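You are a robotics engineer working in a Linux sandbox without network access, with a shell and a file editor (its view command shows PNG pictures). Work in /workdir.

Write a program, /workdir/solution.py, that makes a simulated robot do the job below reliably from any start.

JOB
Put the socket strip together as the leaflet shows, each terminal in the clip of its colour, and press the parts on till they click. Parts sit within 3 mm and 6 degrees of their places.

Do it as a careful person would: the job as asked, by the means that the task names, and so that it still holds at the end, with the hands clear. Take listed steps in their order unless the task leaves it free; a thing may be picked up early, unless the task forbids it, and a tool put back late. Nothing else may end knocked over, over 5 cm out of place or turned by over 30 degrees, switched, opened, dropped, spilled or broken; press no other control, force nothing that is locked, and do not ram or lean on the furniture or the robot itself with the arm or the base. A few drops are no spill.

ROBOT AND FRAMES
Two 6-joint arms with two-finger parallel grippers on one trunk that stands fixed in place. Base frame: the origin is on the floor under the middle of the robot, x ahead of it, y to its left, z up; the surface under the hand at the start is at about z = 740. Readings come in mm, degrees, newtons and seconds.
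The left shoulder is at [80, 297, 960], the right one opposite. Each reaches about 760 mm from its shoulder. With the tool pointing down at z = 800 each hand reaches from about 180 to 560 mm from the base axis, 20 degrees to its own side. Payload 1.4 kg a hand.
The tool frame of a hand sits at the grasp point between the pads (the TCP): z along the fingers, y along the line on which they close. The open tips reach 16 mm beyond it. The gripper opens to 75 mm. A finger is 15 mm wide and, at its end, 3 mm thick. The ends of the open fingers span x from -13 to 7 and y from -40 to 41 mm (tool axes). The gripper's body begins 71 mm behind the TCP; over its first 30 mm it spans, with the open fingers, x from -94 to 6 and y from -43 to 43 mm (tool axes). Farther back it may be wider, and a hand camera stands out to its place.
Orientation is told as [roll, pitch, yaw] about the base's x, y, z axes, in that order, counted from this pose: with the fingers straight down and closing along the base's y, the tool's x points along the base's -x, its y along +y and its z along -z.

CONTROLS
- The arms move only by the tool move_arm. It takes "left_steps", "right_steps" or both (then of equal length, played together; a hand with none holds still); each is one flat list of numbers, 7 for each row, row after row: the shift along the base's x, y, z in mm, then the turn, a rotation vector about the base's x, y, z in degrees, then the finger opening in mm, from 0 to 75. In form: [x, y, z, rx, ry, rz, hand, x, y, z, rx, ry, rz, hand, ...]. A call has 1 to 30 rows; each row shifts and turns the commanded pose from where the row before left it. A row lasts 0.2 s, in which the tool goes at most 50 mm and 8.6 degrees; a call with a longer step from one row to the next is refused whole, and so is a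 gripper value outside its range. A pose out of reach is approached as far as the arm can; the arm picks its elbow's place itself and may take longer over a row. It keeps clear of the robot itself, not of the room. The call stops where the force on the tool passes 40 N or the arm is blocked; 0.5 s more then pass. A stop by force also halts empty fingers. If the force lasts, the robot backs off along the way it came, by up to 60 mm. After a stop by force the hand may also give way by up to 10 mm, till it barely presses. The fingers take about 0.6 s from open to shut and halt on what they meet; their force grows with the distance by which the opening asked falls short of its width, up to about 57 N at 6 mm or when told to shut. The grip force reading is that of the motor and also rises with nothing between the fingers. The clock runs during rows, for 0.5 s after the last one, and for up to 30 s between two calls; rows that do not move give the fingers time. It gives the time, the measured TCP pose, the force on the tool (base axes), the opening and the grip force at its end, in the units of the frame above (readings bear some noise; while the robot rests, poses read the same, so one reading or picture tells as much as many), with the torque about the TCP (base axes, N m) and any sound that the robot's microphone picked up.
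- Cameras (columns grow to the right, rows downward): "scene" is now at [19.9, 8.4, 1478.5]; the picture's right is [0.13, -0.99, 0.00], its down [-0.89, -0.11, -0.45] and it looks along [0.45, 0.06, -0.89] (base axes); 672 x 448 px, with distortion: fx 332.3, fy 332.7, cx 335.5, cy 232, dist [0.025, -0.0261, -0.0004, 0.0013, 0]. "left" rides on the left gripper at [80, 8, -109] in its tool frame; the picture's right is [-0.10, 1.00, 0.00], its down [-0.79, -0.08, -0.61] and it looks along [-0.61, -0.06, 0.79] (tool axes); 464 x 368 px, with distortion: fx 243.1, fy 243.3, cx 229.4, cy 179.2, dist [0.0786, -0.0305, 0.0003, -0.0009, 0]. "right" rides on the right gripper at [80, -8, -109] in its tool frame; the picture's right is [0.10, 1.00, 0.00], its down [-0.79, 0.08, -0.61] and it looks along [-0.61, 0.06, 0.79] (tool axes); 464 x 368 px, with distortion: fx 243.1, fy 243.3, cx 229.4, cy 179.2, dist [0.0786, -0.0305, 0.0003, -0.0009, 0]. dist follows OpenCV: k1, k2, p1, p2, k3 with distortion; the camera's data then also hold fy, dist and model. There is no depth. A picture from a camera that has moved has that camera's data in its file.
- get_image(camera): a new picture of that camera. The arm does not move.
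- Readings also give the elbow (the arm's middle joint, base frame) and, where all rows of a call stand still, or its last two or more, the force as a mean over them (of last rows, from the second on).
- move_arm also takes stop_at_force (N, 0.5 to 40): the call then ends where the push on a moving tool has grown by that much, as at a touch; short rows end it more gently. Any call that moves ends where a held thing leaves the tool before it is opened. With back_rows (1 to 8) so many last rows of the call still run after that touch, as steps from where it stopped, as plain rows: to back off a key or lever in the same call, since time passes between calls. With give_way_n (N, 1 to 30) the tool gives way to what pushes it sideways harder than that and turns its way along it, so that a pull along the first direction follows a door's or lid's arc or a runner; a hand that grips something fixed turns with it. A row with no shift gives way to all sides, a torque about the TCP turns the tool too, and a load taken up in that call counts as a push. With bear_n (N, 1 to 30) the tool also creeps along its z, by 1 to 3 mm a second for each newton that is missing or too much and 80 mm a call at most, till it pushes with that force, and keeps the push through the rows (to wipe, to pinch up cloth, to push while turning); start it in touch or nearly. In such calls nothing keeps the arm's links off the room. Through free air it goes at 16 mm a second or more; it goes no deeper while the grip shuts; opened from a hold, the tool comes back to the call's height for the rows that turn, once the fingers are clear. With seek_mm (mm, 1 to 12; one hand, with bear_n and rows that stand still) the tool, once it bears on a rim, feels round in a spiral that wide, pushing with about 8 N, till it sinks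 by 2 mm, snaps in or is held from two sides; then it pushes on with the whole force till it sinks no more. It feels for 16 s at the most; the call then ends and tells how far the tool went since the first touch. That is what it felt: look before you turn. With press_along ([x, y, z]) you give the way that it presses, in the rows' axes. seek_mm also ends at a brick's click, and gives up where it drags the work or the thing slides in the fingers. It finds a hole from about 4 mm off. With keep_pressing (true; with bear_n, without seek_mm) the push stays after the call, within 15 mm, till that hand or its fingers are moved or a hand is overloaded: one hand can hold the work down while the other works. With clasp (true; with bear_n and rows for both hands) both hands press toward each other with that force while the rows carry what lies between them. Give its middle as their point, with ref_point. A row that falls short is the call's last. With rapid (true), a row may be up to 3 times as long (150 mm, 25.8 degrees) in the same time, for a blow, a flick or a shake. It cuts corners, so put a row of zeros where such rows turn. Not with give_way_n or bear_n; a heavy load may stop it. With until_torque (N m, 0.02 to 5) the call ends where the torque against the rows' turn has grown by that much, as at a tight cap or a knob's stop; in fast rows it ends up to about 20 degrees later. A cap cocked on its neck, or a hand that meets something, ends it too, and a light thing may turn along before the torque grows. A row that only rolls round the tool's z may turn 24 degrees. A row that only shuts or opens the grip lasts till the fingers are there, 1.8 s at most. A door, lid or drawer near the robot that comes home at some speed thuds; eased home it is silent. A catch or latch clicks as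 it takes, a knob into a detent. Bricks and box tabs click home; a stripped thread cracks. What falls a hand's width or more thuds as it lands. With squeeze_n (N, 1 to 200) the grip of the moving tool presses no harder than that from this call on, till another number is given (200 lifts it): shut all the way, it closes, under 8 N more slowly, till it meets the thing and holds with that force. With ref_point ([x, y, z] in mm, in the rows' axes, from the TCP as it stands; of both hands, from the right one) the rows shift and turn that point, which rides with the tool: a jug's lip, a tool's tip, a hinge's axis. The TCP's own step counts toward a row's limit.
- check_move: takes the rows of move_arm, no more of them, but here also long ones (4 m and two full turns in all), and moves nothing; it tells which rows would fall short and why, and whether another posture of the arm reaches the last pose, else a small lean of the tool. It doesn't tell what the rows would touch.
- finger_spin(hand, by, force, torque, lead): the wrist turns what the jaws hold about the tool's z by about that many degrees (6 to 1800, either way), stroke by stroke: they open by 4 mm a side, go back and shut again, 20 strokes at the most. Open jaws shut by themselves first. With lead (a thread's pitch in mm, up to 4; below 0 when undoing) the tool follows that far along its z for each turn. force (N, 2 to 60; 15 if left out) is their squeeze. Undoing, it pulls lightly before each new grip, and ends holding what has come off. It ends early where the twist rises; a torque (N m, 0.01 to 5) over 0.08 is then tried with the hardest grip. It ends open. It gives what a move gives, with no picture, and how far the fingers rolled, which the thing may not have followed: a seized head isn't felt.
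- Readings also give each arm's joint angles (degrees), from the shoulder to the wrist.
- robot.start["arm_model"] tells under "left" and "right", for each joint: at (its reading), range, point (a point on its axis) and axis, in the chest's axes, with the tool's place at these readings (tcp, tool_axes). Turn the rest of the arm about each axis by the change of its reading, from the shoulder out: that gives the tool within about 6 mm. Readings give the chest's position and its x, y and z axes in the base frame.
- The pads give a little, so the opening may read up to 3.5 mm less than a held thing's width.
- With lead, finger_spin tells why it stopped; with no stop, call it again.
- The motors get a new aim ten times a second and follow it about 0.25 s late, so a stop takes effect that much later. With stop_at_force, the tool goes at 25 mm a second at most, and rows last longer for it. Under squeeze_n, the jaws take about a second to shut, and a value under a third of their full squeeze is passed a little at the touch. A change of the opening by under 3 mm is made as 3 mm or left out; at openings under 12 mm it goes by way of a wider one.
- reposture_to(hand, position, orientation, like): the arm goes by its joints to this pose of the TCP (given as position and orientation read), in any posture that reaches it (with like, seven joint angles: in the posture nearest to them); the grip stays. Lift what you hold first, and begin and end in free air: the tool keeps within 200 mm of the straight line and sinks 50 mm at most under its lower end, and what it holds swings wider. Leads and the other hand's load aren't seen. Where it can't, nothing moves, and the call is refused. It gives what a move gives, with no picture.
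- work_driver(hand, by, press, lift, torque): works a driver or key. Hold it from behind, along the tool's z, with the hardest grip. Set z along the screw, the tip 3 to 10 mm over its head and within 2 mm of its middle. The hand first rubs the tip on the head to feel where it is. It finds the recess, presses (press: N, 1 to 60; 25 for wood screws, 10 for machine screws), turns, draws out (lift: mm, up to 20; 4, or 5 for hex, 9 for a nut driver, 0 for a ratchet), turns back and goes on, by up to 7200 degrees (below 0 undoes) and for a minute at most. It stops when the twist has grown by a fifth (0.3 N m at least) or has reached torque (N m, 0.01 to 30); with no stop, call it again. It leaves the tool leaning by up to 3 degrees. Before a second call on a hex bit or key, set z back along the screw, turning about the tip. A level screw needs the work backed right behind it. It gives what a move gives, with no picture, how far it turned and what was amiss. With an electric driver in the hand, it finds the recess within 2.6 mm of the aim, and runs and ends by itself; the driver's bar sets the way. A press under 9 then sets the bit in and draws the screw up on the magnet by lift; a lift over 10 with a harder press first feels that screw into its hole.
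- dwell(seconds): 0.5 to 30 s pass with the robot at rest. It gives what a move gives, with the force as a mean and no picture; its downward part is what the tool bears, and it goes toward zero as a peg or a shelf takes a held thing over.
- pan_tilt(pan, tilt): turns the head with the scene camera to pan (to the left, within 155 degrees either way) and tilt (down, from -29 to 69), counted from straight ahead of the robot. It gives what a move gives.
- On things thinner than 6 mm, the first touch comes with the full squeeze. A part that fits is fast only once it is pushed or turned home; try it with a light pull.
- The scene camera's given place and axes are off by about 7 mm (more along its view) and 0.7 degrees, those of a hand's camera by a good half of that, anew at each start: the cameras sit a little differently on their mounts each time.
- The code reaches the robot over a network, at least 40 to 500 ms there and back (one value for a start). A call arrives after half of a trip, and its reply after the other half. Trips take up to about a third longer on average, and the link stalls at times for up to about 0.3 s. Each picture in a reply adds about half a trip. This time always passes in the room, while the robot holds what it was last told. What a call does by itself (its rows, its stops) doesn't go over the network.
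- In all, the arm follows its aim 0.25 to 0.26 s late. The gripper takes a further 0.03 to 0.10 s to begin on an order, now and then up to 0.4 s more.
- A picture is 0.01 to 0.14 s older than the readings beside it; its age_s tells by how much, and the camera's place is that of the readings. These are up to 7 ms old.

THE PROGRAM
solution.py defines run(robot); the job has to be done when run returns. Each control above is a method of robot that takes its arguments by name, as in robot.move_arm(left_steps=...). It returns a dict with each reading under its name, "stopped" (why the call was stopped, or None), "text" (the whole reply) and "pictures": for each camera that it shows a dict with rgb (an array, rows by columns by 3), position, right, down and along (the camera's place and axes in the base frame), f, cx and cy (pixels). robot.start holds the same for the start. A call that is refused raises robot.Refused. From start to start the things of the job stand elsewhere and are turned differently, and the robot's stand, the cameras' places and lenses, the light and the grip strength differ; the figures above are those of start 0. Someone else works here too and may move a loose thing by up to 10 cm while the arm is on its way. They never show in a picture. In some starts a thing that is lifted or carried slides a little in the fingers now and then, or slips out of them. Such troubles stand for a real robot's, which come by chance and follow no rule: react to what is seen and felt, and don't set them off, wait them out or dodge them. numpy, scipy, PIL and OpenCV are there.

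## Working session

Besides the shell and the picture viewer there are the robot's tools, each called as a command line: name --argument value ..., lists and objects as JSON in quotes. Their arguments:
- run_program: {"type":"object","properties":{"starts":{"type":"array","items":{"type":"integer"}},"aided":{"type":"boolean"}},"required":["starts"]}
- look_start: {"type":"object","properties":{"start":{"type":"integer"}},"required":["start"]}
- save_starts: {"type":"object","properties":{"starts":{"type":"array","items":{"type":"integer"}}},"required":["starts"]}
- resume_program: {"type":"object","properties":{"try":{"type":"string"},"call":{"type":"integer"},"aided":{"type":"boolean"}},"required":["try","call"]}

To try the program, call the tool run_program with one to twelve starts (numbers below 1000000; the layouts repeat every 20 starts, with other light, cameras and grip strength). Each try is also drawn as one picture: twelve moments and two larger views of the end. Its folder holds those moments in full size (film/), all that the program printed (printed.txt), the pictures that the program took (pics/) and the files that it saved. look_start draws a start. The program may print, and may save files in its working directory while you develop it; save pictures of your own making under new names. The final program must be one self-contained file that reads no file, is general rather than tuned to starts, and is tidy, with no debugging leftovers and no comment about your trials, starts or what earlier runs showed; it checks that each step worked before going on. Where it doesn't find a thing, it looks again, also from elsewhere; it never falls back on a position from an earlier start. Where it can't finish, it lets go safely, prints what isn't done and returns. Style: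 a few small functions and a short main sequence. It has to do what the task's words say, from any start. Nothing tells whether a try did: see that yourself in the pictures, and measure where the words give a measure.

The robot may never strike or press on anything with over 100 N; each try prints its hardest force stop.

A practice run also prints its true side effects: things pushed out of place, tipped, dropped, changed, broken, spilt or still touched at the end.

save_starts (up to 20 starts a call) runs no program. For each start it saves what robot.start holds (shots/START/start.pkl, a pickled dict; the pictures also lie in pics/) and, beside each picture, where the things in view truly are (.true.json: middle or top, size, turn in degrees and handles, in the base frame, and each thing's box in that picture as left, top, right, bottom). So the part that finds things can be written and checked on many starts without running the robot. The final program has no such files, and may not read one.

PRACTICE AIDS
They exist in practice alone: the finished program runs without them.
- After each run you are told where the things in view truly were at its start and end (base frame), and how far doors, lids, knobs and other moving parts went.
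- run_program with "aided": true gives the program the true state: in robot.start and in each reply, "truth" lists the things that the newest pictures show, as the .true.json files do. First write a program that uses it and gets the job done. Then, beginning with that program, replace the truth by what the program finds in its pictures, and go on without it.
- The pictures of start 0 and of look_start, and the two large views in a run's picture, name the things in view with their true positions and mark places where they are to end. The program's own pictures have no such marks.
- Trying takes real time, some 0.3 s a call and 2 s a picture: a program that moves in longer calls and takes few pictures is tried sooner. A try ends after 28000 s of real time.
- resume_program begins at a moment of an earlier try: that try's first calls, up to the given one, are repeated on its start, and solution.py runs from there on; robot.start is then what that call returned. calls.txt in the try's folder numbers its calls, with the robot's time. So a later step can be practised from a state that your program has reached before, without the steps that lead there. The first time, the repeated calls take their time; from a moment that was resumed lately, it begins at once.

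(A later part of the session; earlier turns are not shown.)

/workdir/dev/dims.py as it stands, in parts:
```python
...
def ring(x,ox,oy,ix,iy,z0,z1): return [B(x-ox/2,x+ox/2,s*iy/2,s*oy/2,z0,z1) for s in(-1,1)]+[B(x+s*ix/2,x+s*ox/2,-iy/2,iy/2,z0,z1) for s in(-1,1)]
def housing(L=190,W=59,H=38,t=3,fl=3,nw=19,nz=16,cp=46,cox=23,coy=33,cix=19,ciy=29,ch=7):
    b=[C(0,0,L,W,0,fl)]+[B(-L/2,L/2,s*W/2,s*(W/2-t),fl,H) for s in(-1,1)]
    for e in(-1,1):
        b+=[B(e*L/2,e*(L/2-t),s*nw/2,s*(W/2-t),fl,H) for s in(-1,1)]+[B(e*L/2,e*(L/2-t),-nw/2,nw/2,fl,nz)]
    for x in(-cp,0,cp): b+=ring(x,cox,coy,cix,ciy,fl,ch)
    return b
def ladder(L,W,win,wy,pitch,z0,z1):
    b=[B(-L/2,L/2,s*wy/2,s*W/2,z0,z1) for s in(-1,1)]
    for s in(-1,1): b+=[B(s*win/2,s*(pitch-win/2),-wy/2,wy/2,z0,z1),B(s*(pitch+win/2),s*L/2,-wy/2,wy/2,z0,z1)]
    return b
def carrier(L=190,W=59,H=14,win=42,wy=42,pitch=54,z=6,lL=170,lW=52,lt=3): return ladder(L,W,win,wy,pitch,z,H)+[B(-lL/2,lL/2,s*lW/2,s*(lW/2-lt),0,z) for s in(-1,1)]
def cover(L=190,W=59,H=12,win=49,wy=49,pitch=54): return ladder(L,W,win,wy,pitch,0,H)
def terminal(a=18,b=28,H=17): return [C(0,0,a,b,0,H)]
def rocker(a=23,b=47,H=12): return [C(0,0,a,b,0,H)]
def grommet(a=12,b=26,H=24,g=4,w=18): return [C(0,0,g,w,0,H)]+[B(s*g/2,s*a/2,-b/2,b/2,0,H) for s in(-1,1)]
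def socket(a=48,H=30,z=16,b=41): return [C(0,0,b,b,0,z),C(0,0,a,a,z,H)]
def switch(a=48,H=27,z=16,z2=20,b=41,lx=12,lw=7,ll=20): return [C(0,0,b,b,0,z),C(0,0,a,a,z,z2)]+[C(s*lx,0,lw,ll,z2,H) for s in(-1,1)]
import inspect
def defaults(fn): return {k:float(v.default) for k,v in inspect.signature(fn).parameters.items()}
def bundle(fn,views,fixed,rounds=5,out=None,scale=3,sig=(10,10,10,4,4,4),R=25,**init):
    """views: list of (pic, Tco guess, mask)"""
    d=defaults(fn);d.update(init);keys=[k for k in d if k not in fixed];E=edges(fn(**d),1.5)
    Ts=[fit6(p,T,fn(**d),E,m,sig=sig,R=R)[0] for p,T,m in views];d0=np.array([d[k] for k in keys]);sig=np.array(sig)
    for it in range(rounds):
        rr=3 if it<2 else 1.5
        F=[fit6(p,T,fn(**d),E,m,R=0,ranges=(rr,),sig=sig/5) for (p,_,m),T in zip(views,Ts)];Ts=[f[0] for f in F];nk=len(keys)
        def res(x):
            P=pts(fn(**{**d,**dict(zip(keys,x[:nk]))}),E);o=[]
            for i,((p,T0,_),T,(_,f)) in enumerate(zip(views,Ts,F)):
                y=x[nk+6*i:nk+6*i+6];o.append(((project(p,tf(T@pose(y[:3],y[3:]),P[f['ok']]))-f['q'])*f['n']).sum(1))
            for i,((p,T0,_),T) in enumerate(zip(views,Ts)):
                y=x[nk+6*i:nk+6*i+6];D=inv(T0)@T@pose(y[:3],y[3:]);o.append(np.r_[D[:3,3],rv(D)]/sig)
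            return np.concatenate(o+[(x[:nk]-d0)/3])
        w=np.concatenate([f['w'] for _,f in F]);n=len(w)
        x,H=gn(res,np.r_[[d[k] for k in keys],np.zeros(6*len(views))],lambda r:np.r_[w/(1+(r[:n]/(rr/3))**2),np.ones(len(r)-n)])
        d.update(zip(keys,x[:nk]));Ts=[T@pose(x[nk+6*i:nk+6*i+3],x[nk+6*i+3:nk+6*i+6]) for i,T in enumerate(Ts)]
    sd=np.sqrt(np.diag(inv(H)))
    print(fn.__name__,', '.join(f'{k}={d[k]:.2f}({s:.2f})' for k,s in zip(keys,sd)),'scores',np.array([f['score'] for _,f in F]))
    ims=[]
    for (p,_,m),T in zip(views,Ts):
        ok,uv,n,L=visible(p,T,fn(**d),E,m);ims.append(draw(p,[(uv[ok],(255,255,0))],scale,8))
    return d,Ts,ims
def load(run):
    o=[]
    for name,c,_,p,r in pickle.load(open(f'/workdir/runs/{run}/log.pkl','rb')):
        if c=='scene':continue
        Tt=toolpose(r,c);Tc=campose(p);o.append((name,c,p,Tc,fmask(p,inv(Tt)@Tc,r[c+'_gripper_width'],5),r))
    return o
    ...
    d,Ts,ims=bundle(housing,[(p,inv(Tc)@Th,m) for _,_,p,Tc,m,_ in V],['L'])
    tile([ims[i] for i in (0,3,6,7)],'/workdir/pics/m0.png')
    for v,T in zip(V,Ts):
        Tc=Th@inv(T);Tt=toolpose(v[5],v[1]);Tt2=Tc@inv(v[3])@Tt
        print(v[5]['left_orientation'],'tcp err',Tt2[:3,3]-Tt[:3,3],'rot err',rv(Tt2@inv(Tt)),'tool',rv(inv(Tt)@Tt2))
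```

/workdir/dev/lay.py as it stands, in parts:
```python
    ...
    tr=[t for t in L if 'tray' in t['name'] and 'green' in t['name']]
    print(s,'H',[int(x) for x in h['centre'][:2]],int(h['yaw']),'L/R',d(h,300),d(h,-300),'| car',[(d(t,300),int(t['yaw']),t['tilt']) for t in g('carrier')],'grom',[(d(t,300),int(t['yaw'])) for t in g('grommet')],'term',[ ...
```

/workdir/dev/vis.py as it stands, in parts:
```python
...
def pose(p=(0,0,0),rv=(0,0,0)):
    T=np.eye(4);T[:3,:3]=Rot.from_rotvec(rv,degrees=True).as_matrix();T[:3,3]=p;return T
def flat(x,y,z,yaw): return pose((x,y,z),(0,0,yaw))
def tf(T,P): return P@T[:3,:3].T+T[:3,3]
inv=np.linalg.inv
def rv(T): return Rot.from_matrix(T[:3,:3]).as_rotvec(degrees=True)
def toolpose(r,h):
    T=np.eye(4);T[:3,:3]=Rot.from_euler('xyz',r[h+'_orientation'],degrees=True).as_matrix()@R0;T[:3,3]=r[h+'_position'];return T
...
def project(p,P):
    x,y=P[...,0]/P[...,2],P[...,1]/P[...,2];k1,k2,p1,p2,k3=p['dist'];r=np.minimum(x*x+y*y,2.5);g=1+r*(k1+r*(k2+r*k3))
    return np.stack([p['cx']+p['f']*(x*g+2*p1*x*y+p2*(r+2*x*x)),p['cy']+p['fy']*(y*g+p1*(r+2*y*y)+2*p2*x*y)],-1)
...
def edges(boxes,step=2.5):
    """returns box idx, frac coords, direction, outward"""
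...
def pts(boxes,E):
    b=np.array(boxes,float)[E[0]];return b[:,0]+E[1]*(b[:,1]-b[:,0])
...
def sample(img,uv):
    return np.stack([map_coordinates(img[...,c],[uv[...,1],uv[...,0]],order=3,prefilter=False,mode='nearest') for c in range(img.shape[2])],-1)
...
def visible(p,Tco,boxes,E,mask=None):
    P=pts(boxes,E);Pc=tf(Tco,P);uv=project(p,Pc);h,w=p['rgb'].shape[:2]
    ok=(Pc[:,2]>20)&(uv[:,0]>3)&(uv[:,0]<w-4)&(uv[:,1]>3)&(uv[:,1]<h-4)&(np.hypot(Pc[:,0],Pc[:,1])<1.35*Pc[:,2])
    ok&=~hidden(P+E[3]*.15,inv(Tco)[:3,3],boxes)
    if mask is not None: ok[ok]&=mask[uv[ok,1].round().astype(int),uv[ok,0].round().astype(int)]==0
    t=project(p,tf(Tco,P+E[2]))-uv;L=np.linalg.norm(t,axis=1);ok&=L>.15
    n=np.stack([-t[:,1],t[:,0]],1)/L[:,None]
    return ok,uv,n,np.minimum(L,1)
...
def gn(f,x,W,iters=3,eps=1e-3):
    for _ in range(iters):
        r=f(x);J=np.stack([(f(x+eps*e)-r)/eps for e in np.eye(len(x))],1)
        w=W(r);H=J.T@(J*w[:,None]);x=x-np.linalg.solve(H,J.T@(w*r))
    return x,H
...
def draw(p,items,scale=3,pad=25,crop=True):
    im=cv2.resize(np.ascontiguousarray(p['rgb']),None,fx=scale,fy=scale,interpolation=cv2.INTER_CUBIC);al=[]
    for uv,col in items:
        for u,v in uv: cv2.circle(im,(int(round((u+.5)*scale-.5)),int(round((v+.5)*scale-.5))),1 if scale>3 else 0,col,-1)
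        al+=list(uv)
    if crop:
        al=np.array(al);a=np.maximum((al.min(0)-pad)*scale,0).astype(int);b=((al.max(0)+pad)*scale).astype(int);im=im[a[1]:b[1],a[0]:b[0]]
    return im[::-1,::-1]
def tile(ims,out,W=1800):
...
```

View /workdir/pics/m0.png

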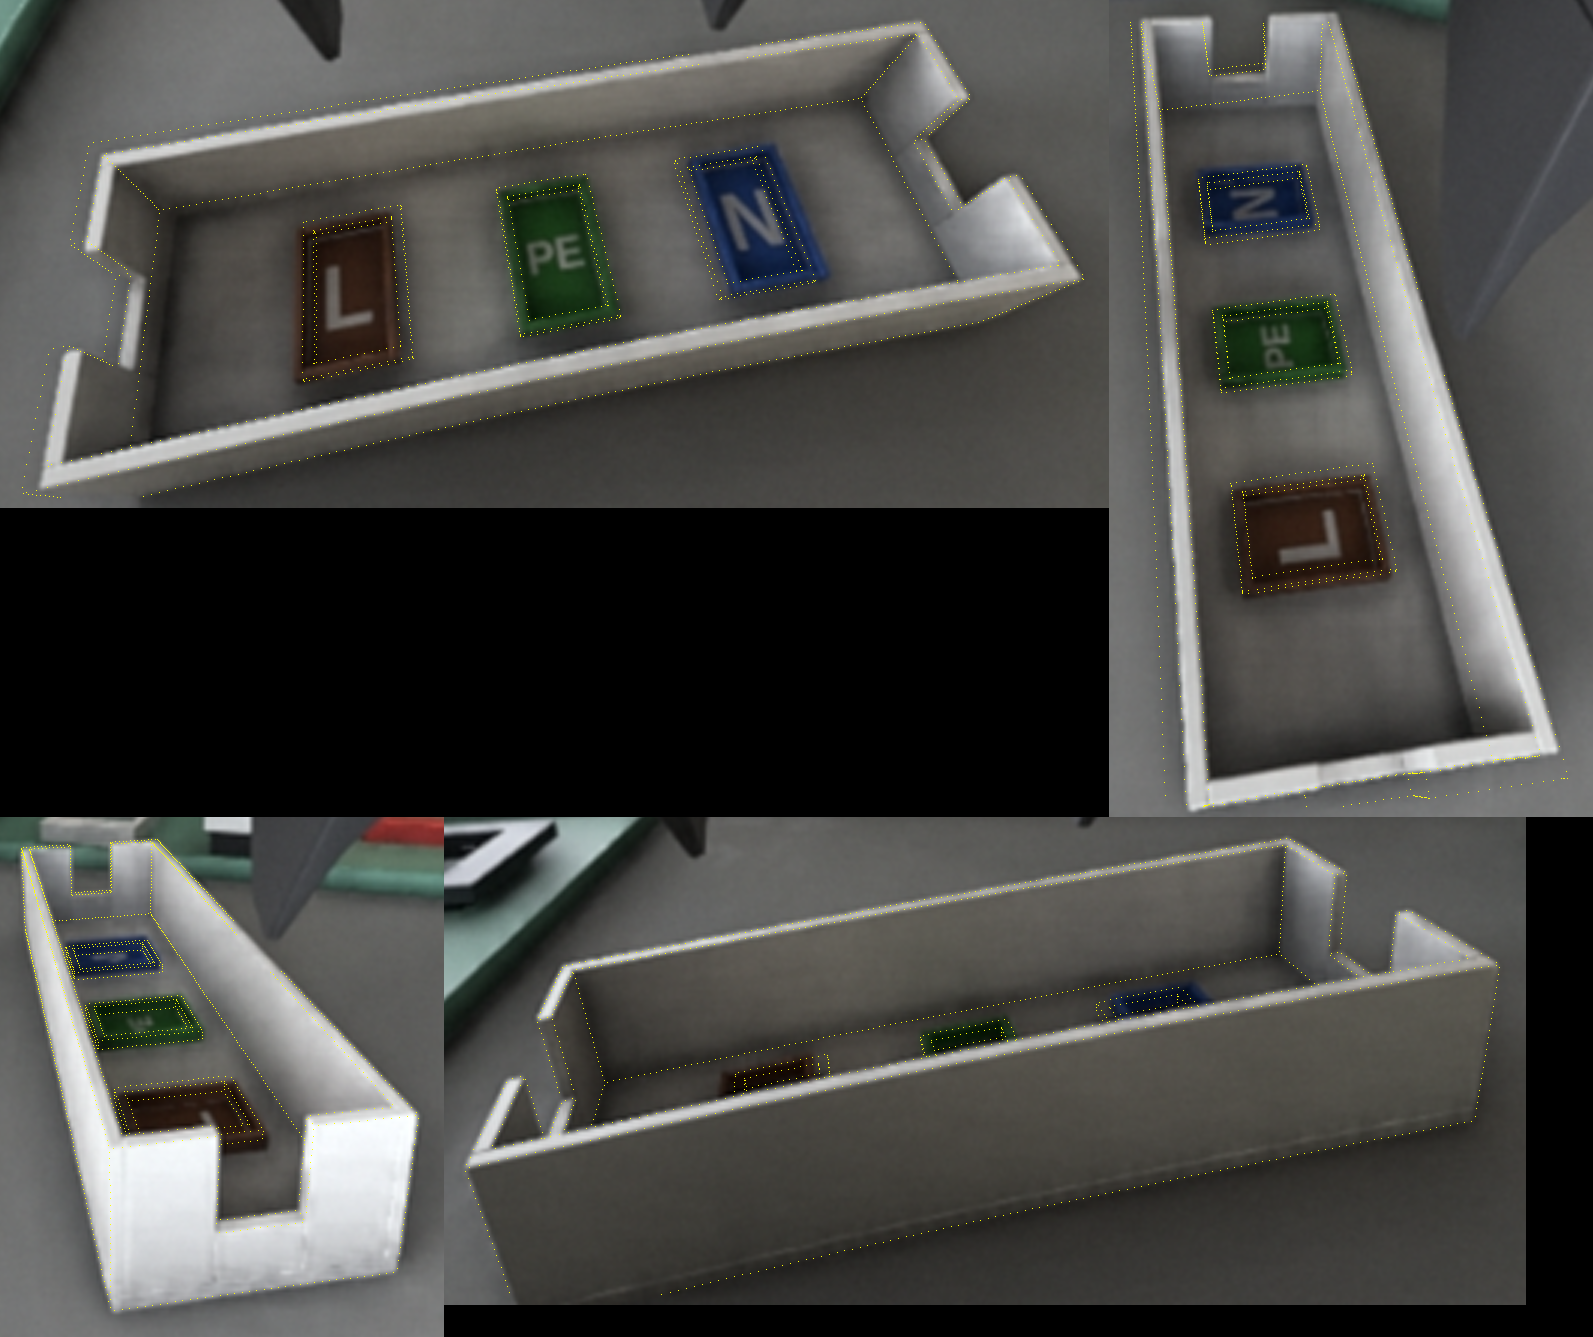

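```bash
cd /workdir/dev; cat >> vis.py <<'EOF'

WHITE,BLACK,GREY,RED,ORANGE=(200,197,190),(35,35,38),(95,97,112),(165,35,30),(215,125,45)
BROWN,GREEN,BLUE=(125,68,40),(55,130,40),(45,90,180)
TABLE,TRAY=(110,108,105),(85,135,110)
def cast(eye,d,boxes):
    d=np.where(np.abs(d)<1e-9,1e-9,d)
    t0=(boxes[None,:,0]-eye)/d[:,None];t1=(boxes[None,:,1]-eye)/d[:,None]
    lo=np.minimum(t0,t1);a=lo.max(2);b=np.maximum(t0,t1).min(2)
    a=np.where((a<b)&(a>0),a,np.inf);k=a.argmin(1);i=np.arange(len(d))
    return a[i,k],k,lo[i,k].argmax(1)==2
def polarity(Tco,P,D,boxes,cols,ground):
    boxes=np.array(boxes,float);cols=np.array(cols,float);eye=inv(Tco)[:3,3];d=P-eye
    side=np.cross(d,D);side*=.35/np.linalg.norm(side,axis=1)[:,None];c=[]
    for s in (1,-1):
        t,k,top=cast(eye,d+s*side,boxes);hit=np.isfinite(t)[:,None]
        c.append([np.where(hit,cols[k]*np.where(top,1,sh)[:,None],ground) for sh in(.35,.95)])
    e=np.array(c[0])-np.array(c[1]);nr=np.linalg.norm(e,axis=2)+1e-6
    sure=((e[0]*e[1]).sum(1)/nr[0]/nr[1]>.2)&(nr.sum(0)>30)
    e=e[0]/nr[0][:,None]+e[1]/nr[1][:,None];e/=np.linalg.norm(e,axis=1)[:,None]+1e-6
    return e*sure[:,None]
def prep(p):
    if 'img' not in p: p['img']=p['rgb'].astype(np.float32)
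    return p['img']
def search(p,uv,n,e,R):
    img=prep(p);s=np.arange(-R-1,R+1.01,.5);t=np.stack([-n[:,1],n[:,0]],1)
    prof=sum(sample(img,uv[:,None]+n[:,None]*s[None,:,None]+t[:,None]*k) for k in (-1,0,1))/3
    dv=prof[:,2:]-prof[:,:-2];s=s[1:-1];sure=e.any(1)
    g=np.where(sure[:,None],(dv*e[:,None]).sum(2),np.linalg.norm(dv,axis=2)*(R<=2))
    pk=(g[:,1:-1]>=g[:,:-2])&(g[:,1:-1]>g[:,2:])
    sc=np.where(pk,g[:,1:-1]*np.exp(-.5*(s[1:-1]/(R*.7))**2),0);j=sc.argmax(1)+1;i=np.arange(len(j))
    a,b,c=g[i,j-1],g[i,j],g[i,j+1]
    off=s[j]+.25*(a-c)/np.minimum(a-2*b+c,-1e-6)
    w=np.where(sc.max(1)>0,np.clip((b-3)/20,0,1),0)*np.where(sure,1,.3)
    return np.where(w>0,off,0),w
def coarse(p,uv,n,e,R,angles,scales=(1,)):
    img=cv2.GaussianBlur(prep(p),(0,0),1.);M=R+60
    gx=cv2.copyMakeBorder(cv2.Sobel(img,cv2.CV_32F,1,0)/8,M,M,M,M,0);gy=cv2.copyMakeBorder(cv2.Sobel(img,cv2.CV_32F,0,1)/8,M,M,M,M,0)
    k=np.flatnonzero(e.any(1));k=k[::max(1,len(k)//200)];best=(-1,);c=uv.mean(0);G=np.concatenate([gx,gy],2)
    for a in angles:
      for sc in scales:
        Rm=Rot.from_euler('z',a,degrees=True).as_matrix()[:2,:2];q=((uv-c)@Rm.T*sc+c);nn=n@Rm.T;S=0
        for (x,y),(a_,b_),ee in zip(q[k].round().astype(int)+60,nn[k],e[k]):
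            g=G[y:y+2*R+1,x:x+2*R+1]@np.array([np.r_[a_*ee,b_*ee],np.r_[-b_*ee,a_*ee]],np.float32).T
            S=S+np.clip(g[...,0]-.5*np.abs(g[...,1]),0,12)
        y,x=np.unravel_index(S.argmax(),S.shape)
        if S.max()/len(k)/12>best[0]: best=(S.max()/len(k)/12,q+[x-R,y-R])
    return best
def fit6(p,Tco0,model,E,mask=None,sig=(10,10,10,4,4,4),R=25,angles=(-4,-2,0,2,4),ranges=(8,5,3,2,1.5),ground=TABLE):
    boxes=[b[:2] for b in model];cols=[b[2] for b in model]
    sig=np.array(sig,float);T=lambda x:Tco0@pose(x[:3],x[3:]);x=np.zeros(6);P=pts(boxes,E)
    def view(x):
        ok,uv,n,L=visible(p,T(x),boxes,E,mask)
        return ok,uv[ok],n[ok],L[ok],polarity(T(x),P[ok],E[2][ok],boxes,cols,ground)
    if R:
        ok,uv,n,L,e=view(x);s,q=coarse(p,uv,n,e,R,angles)
        x,H=gn(lambda x:np.r_[(project(p,tf(T(x),P[ok]))-q).ravel()/20,x/sig],x,lambda r:np.ones(len(r)))
    for Rr in ranges:
        ok,uv,n,L,e=view(x);off,w=search(p,uv,n,e,Rr);w=w*L;q=uv+n*off[:,None]
        x,H=gn(lambda x:np.r_[((project(p,tf(T(x),P[ok]))-q)*n).sum(1),x/sig],x,lambda r:np.r_[w/(1+(r[:-6]/(Rr/3))**2),np.ones(6)])
    r=((project(p,tf(T(x),P[ok]))-q)*n).sum(1);su=e.any(1)
    return T(x),dict(ok=ok,q=q,n=n,w=w,r=r,score=(w*(np.abs(r)<.7))[su].sum()/L[su].sum(),H=H)
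def B(x0,x1,y0,y1,z0,z1,c=WHITE): return [[min(x0,x1),min(y0,y1),z0],[max(x0,x1),max(y0,y1),z1],c]
def C(x,y,sx,sy,z0,z1,c=WHITE): return B(x-sx/2,x+sx/2,y-sy/2,y+sy/2,z0,z1,c)
def geo(m): return np.array([b[:2] for b in m],float)
def paint(m,c): return [[b[0],b[1],c] for b in m]
EOF
python3 - <<'EOF'
s=open('dims.py').read()
s=s.replace("cp=46,","cp=50,").replace("b=[C(0,0,L,W,0,fl)]","b=[C(0,0,L-2*t,W-2*t,0,fl,(125,122,118))]").replace("s*(W/2-t),fl,H)","s*(W/2-t),0,H)").replace("nw/2,nw/2,fl,nz","nw/2,nw/2,0,nz")
s=s.replace("for x in(-cp,0,cp): b+=ring(x,cox,coy,cix,ciy,fl,ch)","for x,c in((-cp,BROWN),(0,GREEN),(cp,BLUE)): b+=paint(ring(x,cox,coy,cix,ciy,fl,ch),np.array(c)*.7)+[C(x,0,cix,ciy,0,fl+.3,np.array(c)*.6)]")
s=s.replace("return ladder(L,W,win,wy,pitch,z,H)+[B(-lL/2,lL/2,s*lW/2,s*(lW/2-lt),0,z) for s in(-1,1)]","return paint(ladder(L,W,win,wy,pitch,z,H)+[B(-lL/2,lL/2,s*lW/2,s*(lW/2-lt),0,z) for s in(-1,1)],GREY)")
s=s.replace("def terminal(a=18,b=28,H=17): return [C(0,0,a,b,0,H)]","def terminal(a=18,b=28,H=17): return [C(0,0,a,b,0,H,BLUE)]").replace("def rocker(a=23,b=47,H=12): return [C(0,0,a,b,0,H)]","def rocker(a=23,b=47,H=12): return [C(0,0,a,b,0,H,RED)]")
s=s.replace("return [C(0,0,g,w,0,H)]+[B(s*g/2,s*a/2,-b/2,b/2,0,H) for s in(-1,1)]","return paint([C(0,0,g,w,0,H)]+[B(s*g/2,s*a/2,-b/2,b/2,0,H) for s in(-1,1)],BLACK)")
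s=s.replace("C(0,0,b,b,0,z),C(0,0,a,a,z,H)","C(0,0,b,b,0,z,BLACK),C(0,0,a,a,z,H)").replace("C(0,0,b,b,0,z),C(0,0,a,a,z,z2)]+[C(s*lx,0,lw,ll,z2,H)","C(0,0,b,b,0,z,BLACK),C(0,0,a,a,z,z2,BLACK)]+[C(s*lx,0,lw,ll,z2,H,ORANGE)")
s=s.replace("edges(fn(**d),1.5)","edges(geo(fn(**d)),1.5)").replace("P=pts(fn(**{**d,**dict(zip(keys,x[:nk]))}),E)","P=pts(geo(fn(**{**d,**dict(zip(keys,x[:nk]))})),E)").replace("visible(p,T,fn(**d),E,m)","visible(p,T,geo(fn(**d)),E,m)")
s=s.replace("R=25,**init","R=25,ground=TABLE,**init").replace("sig=sig,R=R)","sig=sig,R=R,ground=ground)").replace("sig=sig/5)","sig=sig/5,ground=ground)")
s=s.replace("ims[i] for i in (0,3,6,7)","ims[i] for i in (0,3,6)")
open('dims.py','w').write(s)
EOF
time python3 dims.py
```

```text
housing W=59.08(0.05), H=37.16(0.18), t=3.06(0.02), fl=3.67(0.19), nw=18.01(0.12), nz=15.19(0.20), cp=49.94(0.04), cox=22.59(0.07), coy=32.50(0.09), cix=18.76(0.09), ciy=29.00(0.12), ch=8.18(0.18) scores [0.78 0.76 0.78 0.73 0.64 0.74 0.55 0.84]
[-0.4, -0.7, 24.0] tcp err [-5.74  4.96  0.59] rot err [ 0.65  1.88 -3.41] tool [-1.32  1.48  3.41]
[-0.3, -0.7, 25.6] tcp err [-4.81  5.78  0.88] rot err [ 0.24  1.92 -3.12] tool [-1.01  1.64  3.12]
[0.3, 1.3, -19.0] tcp err [-0.48 10.54 -0.27] rot err [ 1.1   2.36 -2.94] tool [-0.34  2.57  2.95]
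[-0.9, 1.5, -64.1] tcp err [ 4.27 10.75 -0.86] rot err [ 1.36  2.6  -2.89] tool [1.67 2.41 2.9 ]
[0.4, -0.7, -65.7] tcp err [ 5.66 10.91 -0.71] rot err [ 1.89  2.04 -3.24] tool [1.12 2.54 3.24]
[1.3, -0.3, 78.9] tcp err [-6.66 -0.67 -1.44] rot err [ 0.64  1.57 -3.45] tool [-1.65 -0.4   3.45]
[-1.5, -34.5, -65.1] tcp err [ 0.77  4.38 -6.02] rot err [ 1.24  0.93 -3.03] tool [1.98 1.57 2.27]
[-0.7, -34.8, 24.7] tcp err [-3.93  9.48 -6.19] rot err [ 3.36  2.74 -2.91] tool [-1.79  1.14  4.77]
real	0m14.680s
user	0m15.139s
sys	0m1.134s
```

View /workdir/pics/m0.png

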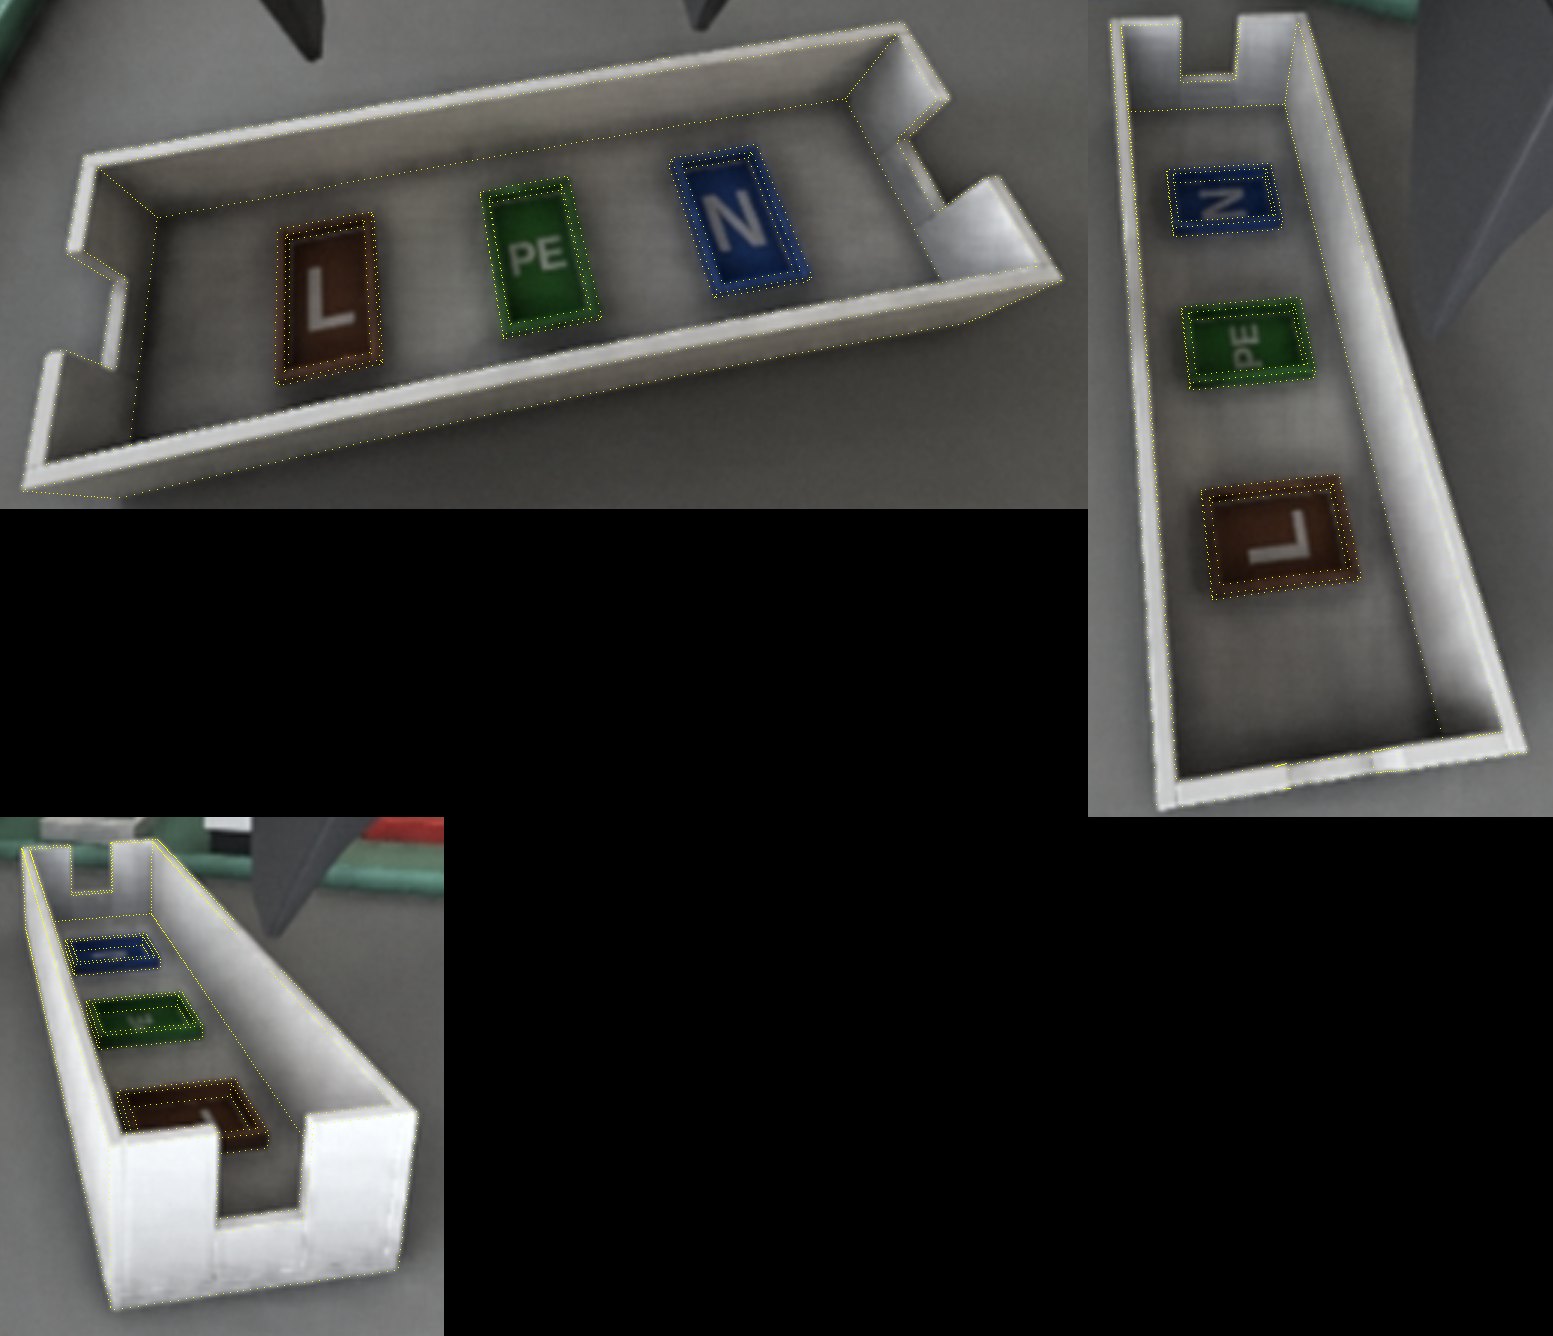

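```bash
cd /workdir/dev; cat > d2.py <<'EOF'
from dims import *
import functools
L=load('004_start0');R=load('003_start0')[18:]
def run(fn,T,V,fixed,**kw):
    d,Ts,ims=bundle(fn,[(p,inv(Tc)@T,m) for _,_,p,Tc,m,_ in V],fixed,ground=TRAY,scale=4,**kw)
    for v,Tq in zip(V,Ts):
        Tc=T@inv(Tq);Tt=toolpose(v[5],v[1]);Tt2=Tc@inv(v[3])@Tt
        print('    ',v[5][v[1]+'_orientation'],'tcp err',Tt2[:3,3]-Tt[:3,3],'rot err',rv(Tt2@inv(Tt)))
    return ims
ims=[]
ims+=run(carrier,flat(469,422,744,-80),[L[i] for i in (7,8,11,13,14,15)],['L'])[3:4]
run(cover,flat(466,-171,744,-93),[R[i] for i in (1,2,5)],['L'])
ims+=run(terminal,flat(297,392,744,-80),[L[i] for i in (6,9,12,15)],['b'],sig=(8,8,8,2.5,2.5,3))
ims+=run(grommet,flat(374,360,744,-80),[L[i] for i in (6,7,9,10,11,12,13,15)],['b'],sig=(8,8,8,2.5,2.5,3))[1::2]
ims+=run(socket,flat(376,-86,744,-93),[R[i] for i in (1,5)],['a'])
ims+=run(switch,flat(371,-166,744,-93),[R[i] for i in (0,1,3,4,5)],['a'])[:4]
ims+=run(rocker,flat(294,-121,744,-93),[R[i] for i in (0,4)],['b'])
tile(ims,'/workdir/pics/m0.png')
EOF
time python3 d2.py
cat > d3.py <<'EOF'
from dims import *
m=housing(nw=18,nz=16,cox=22.6,coy=32.6,cix=18.8,ciy=28.8,ch=8.5,fl=4);E=edges(geo(m),2)
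Th=flat(400,121,740,-65)
for _,c,p,Tc,mask,r in load('005_start0')[8:]:
    T,f=fit6(p,inv(Tc)@Th,m,E,mask)
    Tt=toolpose(r,c);Tt2=Th@inv(T)@inv(Tc)@Tt
    print(r['left_position'],r['left_orientation'],'tcp err',Tt2[:3,3]-Tt[:3,3],'rot err',rv(Tt2@inv(Tt)),'%.2f'%f['score'],r['left_wrist_force'])
EOF
time python3 d3.py
```

```text
carrier W=57.71(0.24), H=13.19(0.20), win=43.61(0.14), wy=44.61(0.19), pitch=53.89(0.14), z=5.38(0.21), lL=168.11(1.30), lW=50.72(0.67), lt=3.00(0.41) scores [0.43 0.37 0.3  0.56 0.28 0.29]
     [0.8, -0.9, 9.7] tcp err [-3.66 -4.07  3.21] rot err [-0.97  2.92 -2.68]
     [0.7, -0.9, 9.6] tcp err [-4.08 -1.17  1.08] rot err [-1.58  2.29 -3.44]
     [0.9, -0.1, -69.7] tcp err [ 4.17 -1.22  1.12] rot err [-0.85  4.71 -3.76]
     [0.2, -36.1, 9.2] tcp err [-4.8  -3.88 -7.02] rot err [ 0.39  2.42 -3.22]
     [0.1, -36.1, 9.3] tcp err [ 0.97 -1.3  -7.13] rot err [ 0.23  2.3  -3.71]
     [0.4, -34.4, -70.3] tcp err [-3.97  6.86 11.44] rot err [-1.48  0.11 -3.72]
cover W=59.00(0.11), H=11.39(0.17), win=49.18(0.08), wy=49.16(0.11), pitch=54.08(0.06) scores [0.94 0.96 1.  ]
     [0.6, -0.9, -0.4] tcp err [-1.37  0.18 -8.55] rot err [ 1.8  -0.32 -1.45]
     [0.4, -1.0, -0.4] tcp err [-0.72  0.76 -8.6 ] rot err [ 1.68 -0.51 -1.64]
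     [-0.8, -1.0, 69.5] tcp err [-2.48  0.06 -9.97] rot err [ 1.19 -0.51 -1.68]
terminal a=17.73(0.15), H=15.81(0.28) scores [0.77 0.58 0.68 0.7 ]
     [0.7, -0.5, 10.0] tcp err [-4.68 -4.28  1.6 ] rot err [-1.5   0.31 -3.59]
     [1.3, 0.6, 79.2] tcp err [ -5.18 -14.23   2.32] rot err [ 0.04  0.28 -3.76]
     [-0.1, -33.6, 10.2] tcp err [-6.35 -5.12 -6.22] rot err [ 1.14  0.86 -2.36]
     [0.4, -34.4, -70.3] tcp err [ 5.52 -6.42 -1.48] rot err [ 0.86 -0.14 -2.82]
grommet a=12.22(0.14), H=22.49(0.27), g=4.16(0.18), w=17.26(0.35) scores [0.74 0.74 0.13 0.76 0.73 0.59 0.74 0.8 ]
     [0.7, -0.5, 10.0] tcp err [-4.47 -3.9   1.65] rot err [-1.57  1.64 -3.63]
     [0.8, -0.9, 9.7] tcp err [-4.31 -1.12  1.69] rot err [-1.51  1.91 -3.29]
     [1.3, 0.6, 79.2] tcp err [  7.5  -11.47  -0.43] rot err [ 0.87  0.34 -3.  ]
     [-1.2, 0.7, -59.1] tcp err [ 1.28  3.52 -0.59] rot err [-0.34  2.2  -3.2 ]
     [0.9, -0.1, -69.7] tcp err [2.93 0.59 2.08] rot err [-0.27  1.89 -3.08]
     [-0.1, -33.6, 10.2] tcp err [-5.89 -5.21 -7.8 ] rot err [ 0.35  1.58 -3.22]
     [0.2, -36.1, 9.2] tcp err [-5.54 -2.63 -6.94] rot err [ 0.27  2.23 -3.25]
     [0.4, -34.4, -70.3] tcp err [ 5.07 -5.81 -1.19] rot err [ 0.03 -0.53 -2.66]
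socket H=28.89(0.39), z=14.76(0.37), b=43.35(0.28) scores [0.98 0.98]
     [0.6, -0.9, -0.4] tcp err [-0.7   0.36 -8.7 ] rot err [ 1.55 -0.27 -1.65]
     [-0.8, -1.0, 69.5] tcp err [-1.36 -0.53 -9.46] rot err [ 0.92 -0.51 -1.78]
switch H=24.86(0.32), z=14.85(0.48), z2=19.72(0.29), b=43.34(0.20), lx=12.12(0.04), lw=8.20(0.07), ll=20.07(0.11) scores [0.83 0.82 0.87 0.85 0.79]
     [0.5, -0.1, 0.2] tcp err [-2.68 -1.4  -7.9 ] rot err [ 1.57  0.04 -2.06]
     [0.6, -0.9, -0.4] tcp err [-1.69  0.5  -8.15] rot err [ 2.04 -0.15 -1.54]
     [-1.2, 0.1, -79.4] tcp err [-0.54 -1.6  -7.83] rot err [ 2.15 -0.76 -1.73]
     [1.0, 0.4, 78.8] tcp err [-4.71 -3.74 -9.96] rot err [ 0.96 -0.01 -1.84]
     [-0.8, -1.0, 69.5] tcp err [-2.12 -0.65 -8.63] rot err [ 1.47 -0.83 -1.79]
rocker a=21.63(0.28), H=12.17(0.49) scores [0.74 0.85]
     [0.5, -0.1, 0.2] tcp err [-1.66 -1.56 -6.84] rot err [ 2.17 -0.89 -1.95]
     [1.0, 0.4, 78.8] tcp err [-3.24 -3.48 -7.16] rot err [ 0.41 -0.62 -2.4 ]
[426.8, 136.5, 835.1] [-0.5, -0.2, 24.9] tcp err [-5.05  6.67  1.49] rot err [ 0.42  2.04 -3.06] 0.78 [0.1, 0.5, 1.4]
[422.6, 135.7, 829.0] [-0.2, 0.2, 25.0] tcp err [-4.56  5.64  1.21] rot err [ 0.41  1.93 -3.15] 0.78 [-3.7, 1.1, -0.5]
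[426.2, 131.2, 833.3] [-0.6, -0.3, 25.1] tcp err [-5.6   4.62  1.18] rot err [ 0.47  1.94 -3.35] 0.76 [-0.8, -0.7, 0.7]
[425.2, 133.0, 830.6] [-0.5, -0.1, 25.2] tcp err [-5.38  4.6   1.09] rot err [ 0.43  1.87 -3.3 ] 0.78 [-1.1, -0.1, -0.2]
[423.8, 133.7, 830.9] [0.2, -0.3, 25.2] tcp err [-5.03  5.76  0.77] rot err [ 0.41  1.96 -3.21] 0.79 [-1.2, 1.3, -1.6]
[428.8, 137.8, 835.3] [0.5, -1.8, 24.7] tcp err [-5.37  3.94  1.42] rot err [ 0.39  1.99 -3.4 ] 0.80 [-3.3, 0.8, 1.0]
[422.0, 135.9, 831.8] [1.9, -1.4, 27.2] tcp err [-4.52  6.59  0.67] rot err [ 0.36  2.08 -3.07] 0.78 [0.8, -0.1, 0.5]
[414.6, 137.6, 825.8] [1.7, -0.3, 23.7] tcp err [-5.38  6.49  0.53] rot err [ 0.33  2.24 -3.15] 0.79 [5.0, -1.2, -0.5]
[429.0, 133.0, 836.6] [-1.8, -0.3, 25.9] tcp err [-5.11  6.32  0.33] rot err [ 0.45  1.94 -3.11] 0.79 [1.7, -0.7, 0.1]
[422.5, 145.8, 823.9] [-0.1, 0.1, 27.1] tcp err [-5.98  4.45  0.71] rot err [ 0.51  2.03 -3.27] 0.75 [2.9, -1.6, -0.5]
[410.3, 139.1, 818.9] [0.8, 1.0, 25.8] tcp err [-4.54  6.33  0.72] rot err [ 0.23  2.07 -3.02] 0.75 [3.6, -1.1, -1.3]
[415.1, 139.6, 819.3] [-0.8, -0.2, 25.0] tcp err [-5.25  7.04  0.21] rot err [ 0.41  2.13 -3.1 ] 0.74 [5.3, -2.0, -1.1]
[423.1, 137.4, 823.5] [-0.5, -0.8, 26.3] tcp err [-4.97  6.8   1.31] rot err [ 0.41  2.04 -3.05] 0.77 [-5.4, 2.5, -0.1]
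[420.2, 135.0, 837.2] [-0.2, 0.6, 23.1] tcp err [-4.47  6.98  0.86] rot err [ 0.25  1.88 -3.04] 0.81 [-2.5, 1.4, -1.0]
[423.8, 131.8, 824.0] [0.9, -0.5, 25.2] tcp err [-4.86  6.22  0.27] rot err [ 0.57  1.99 -3.24] 0.78 [3.7, -1.5, -1.9]
[418.7, 141.3, 818.0] [0.9, -1.6, 25.3] tcp err [-6.48  5.19  0.02] rot err [ 0.68  2.28 -3.45] 0.78 [4.8, -1.7, -1.8]
[425.6, 130.6, 830.1] [3.2, -0.6, 22.6] tcp err [-4.03  6.15  1.91] rot err [ 0.34  2.06 -3.03] 0.77 [-5.5, 2.0, 0.0]
[414.2, 128.7, 813.5] [-0.7, -3.1, 24.2] tcp err [-5.56  7.48 -0.47] rot err [ 0.66  2.2  -3.08] 0.79 [5.8, -1.6, -0.9]
real	0m23.055s
user	0m26.652s
sys	0m2.430s

real	0m13.522s
user	0m13.158s
sys	0m0.557s
```

View /workdir/pics/m0.png

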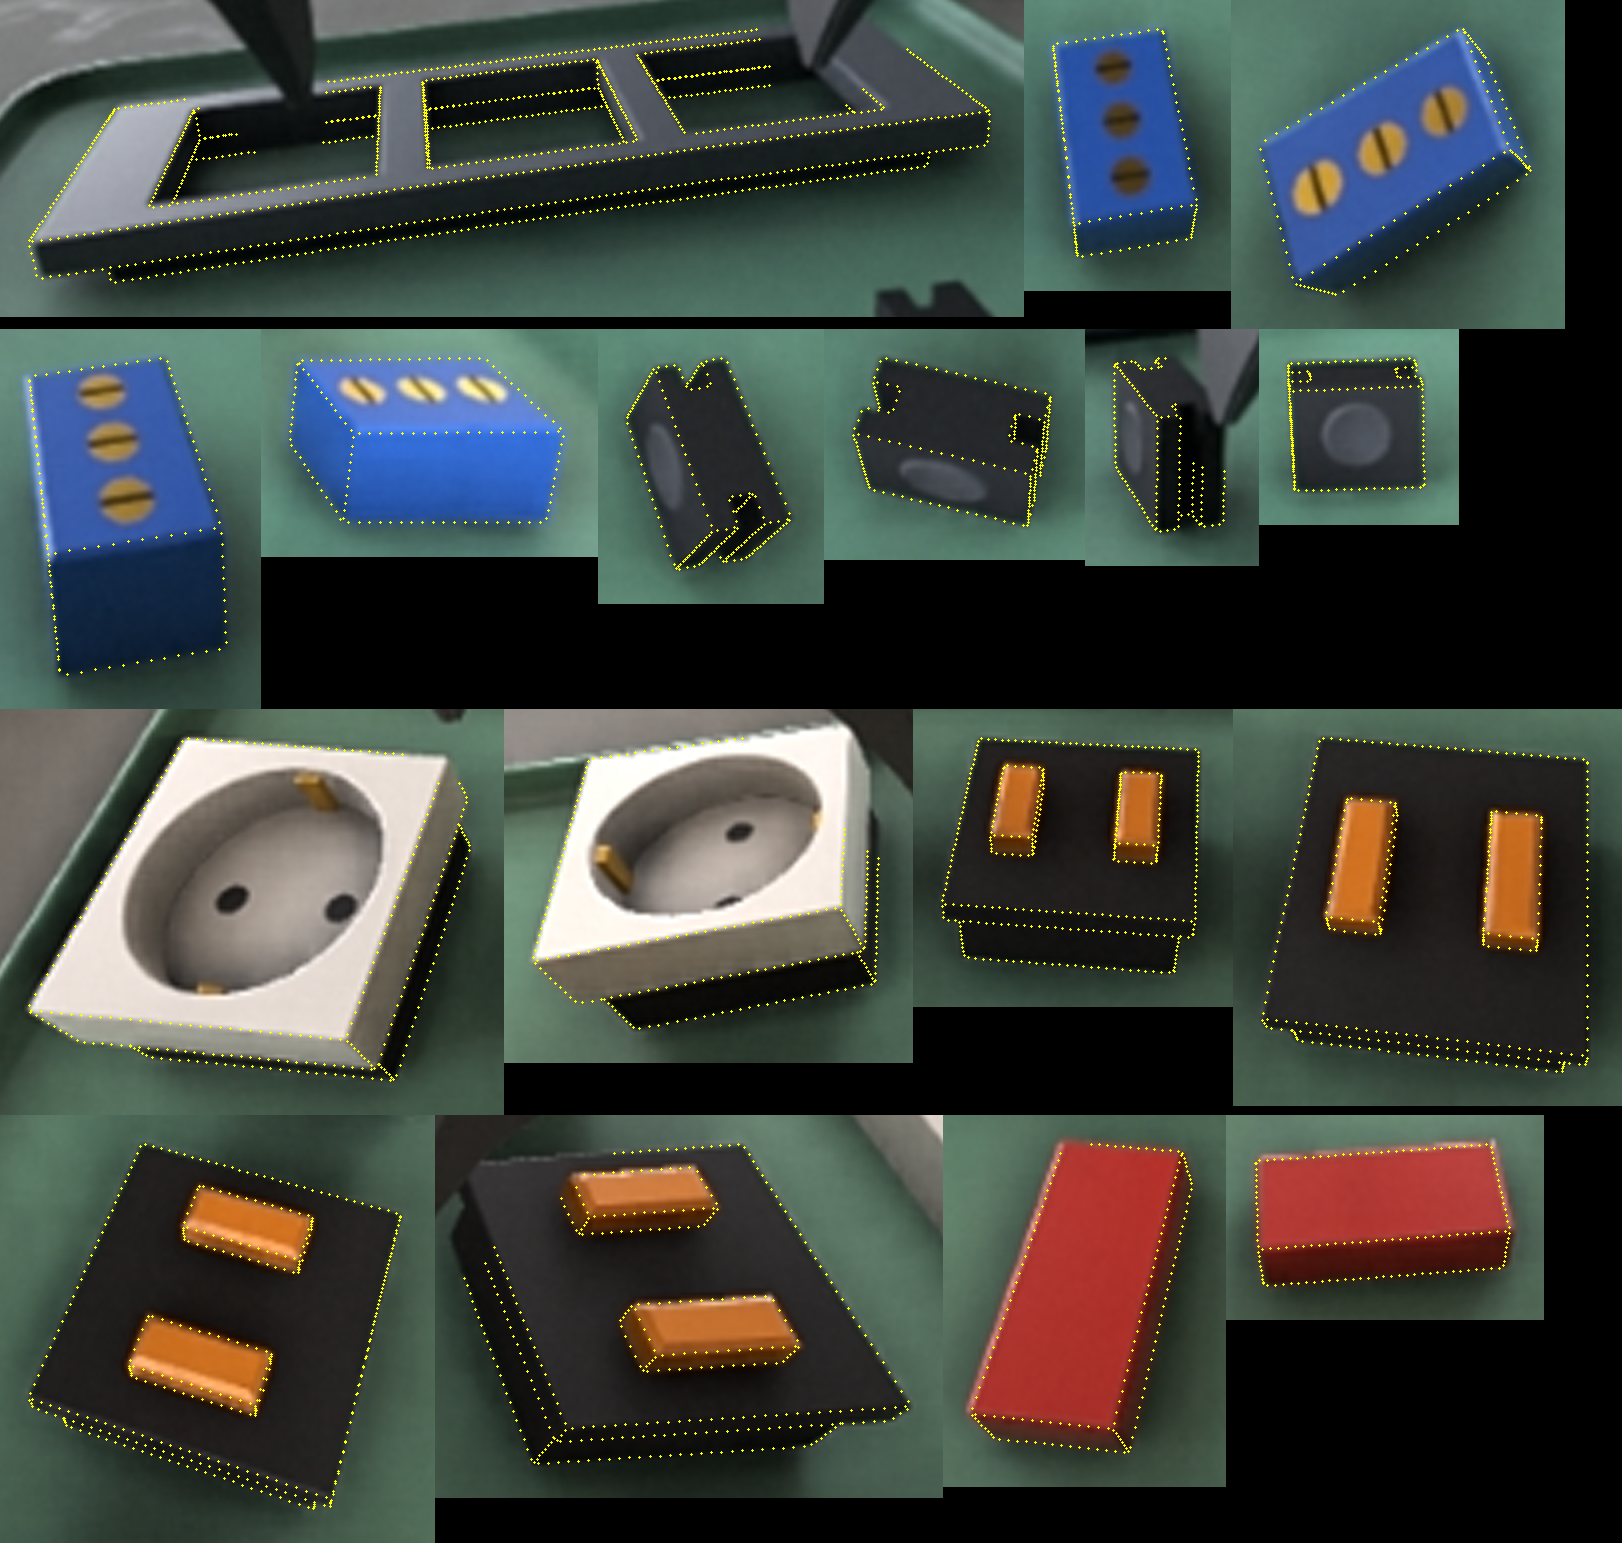

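```bash
cd /workdir/dev; cat > d4.py <<'EOF'
from dims import *
L=load('005_start0');ims=[]
def lines(w):
    o=[]
    for s in(-1,1):
        V=np.array([[6,0,16],[-8,0,16],[6,3,16],[6,0,-52],[6,27,-52],[-60,0,-28]],float);V[:,1]=s*(V[:,1]+w/2)
        for a,b in((0,1),(0,2),(0,3),(2,4),(1,5)): o.append(V[a]+(V[b]-V[a])*np.linspace(0,1,25)[:,None])
    return np.concatenate(o)
for i in (1,3,5):
    _,c,p,Tc,m,r=L[i];M=inv(toolpose(r,c))@Tc;w=r[c+'_gripper_width'];print(w,M[:3,3],M[:3,:3].T)
    im=draw(p,[(project(p,tf(inv(M),lines(w))),(255,255,0))],4,crop=False)
    im=(255*(im/255.)**.6).astype(np.uint8)
    ims.append(im[4*60:4*240,4*(40 if i==1 else 130):4*(440 if i==1 else 340)])
tile(ims,'/workdir/pics/m0.png')
EOF
python3 d4.py
```

```text
74.9 [  78.95   -7.87 -109.66] [[ 0.1   1.    0.  ]
 [-0.79  0.08 -0.61]
 [-0.61  0.06  0.79]]
0.0 [  79.21   -8.2  -109.82] [[ 0.1   1.    0.  ]
 [-0.79  0.08 -0.61]
 [-0.61  0.06  0.79]]
28.2 [  79.65   -9.08 -109.57] [[ 0.1   0.99  0.  ]
 [-0.79  0.08 -0.61]
 [-0.61  0.06  0.79]]
```

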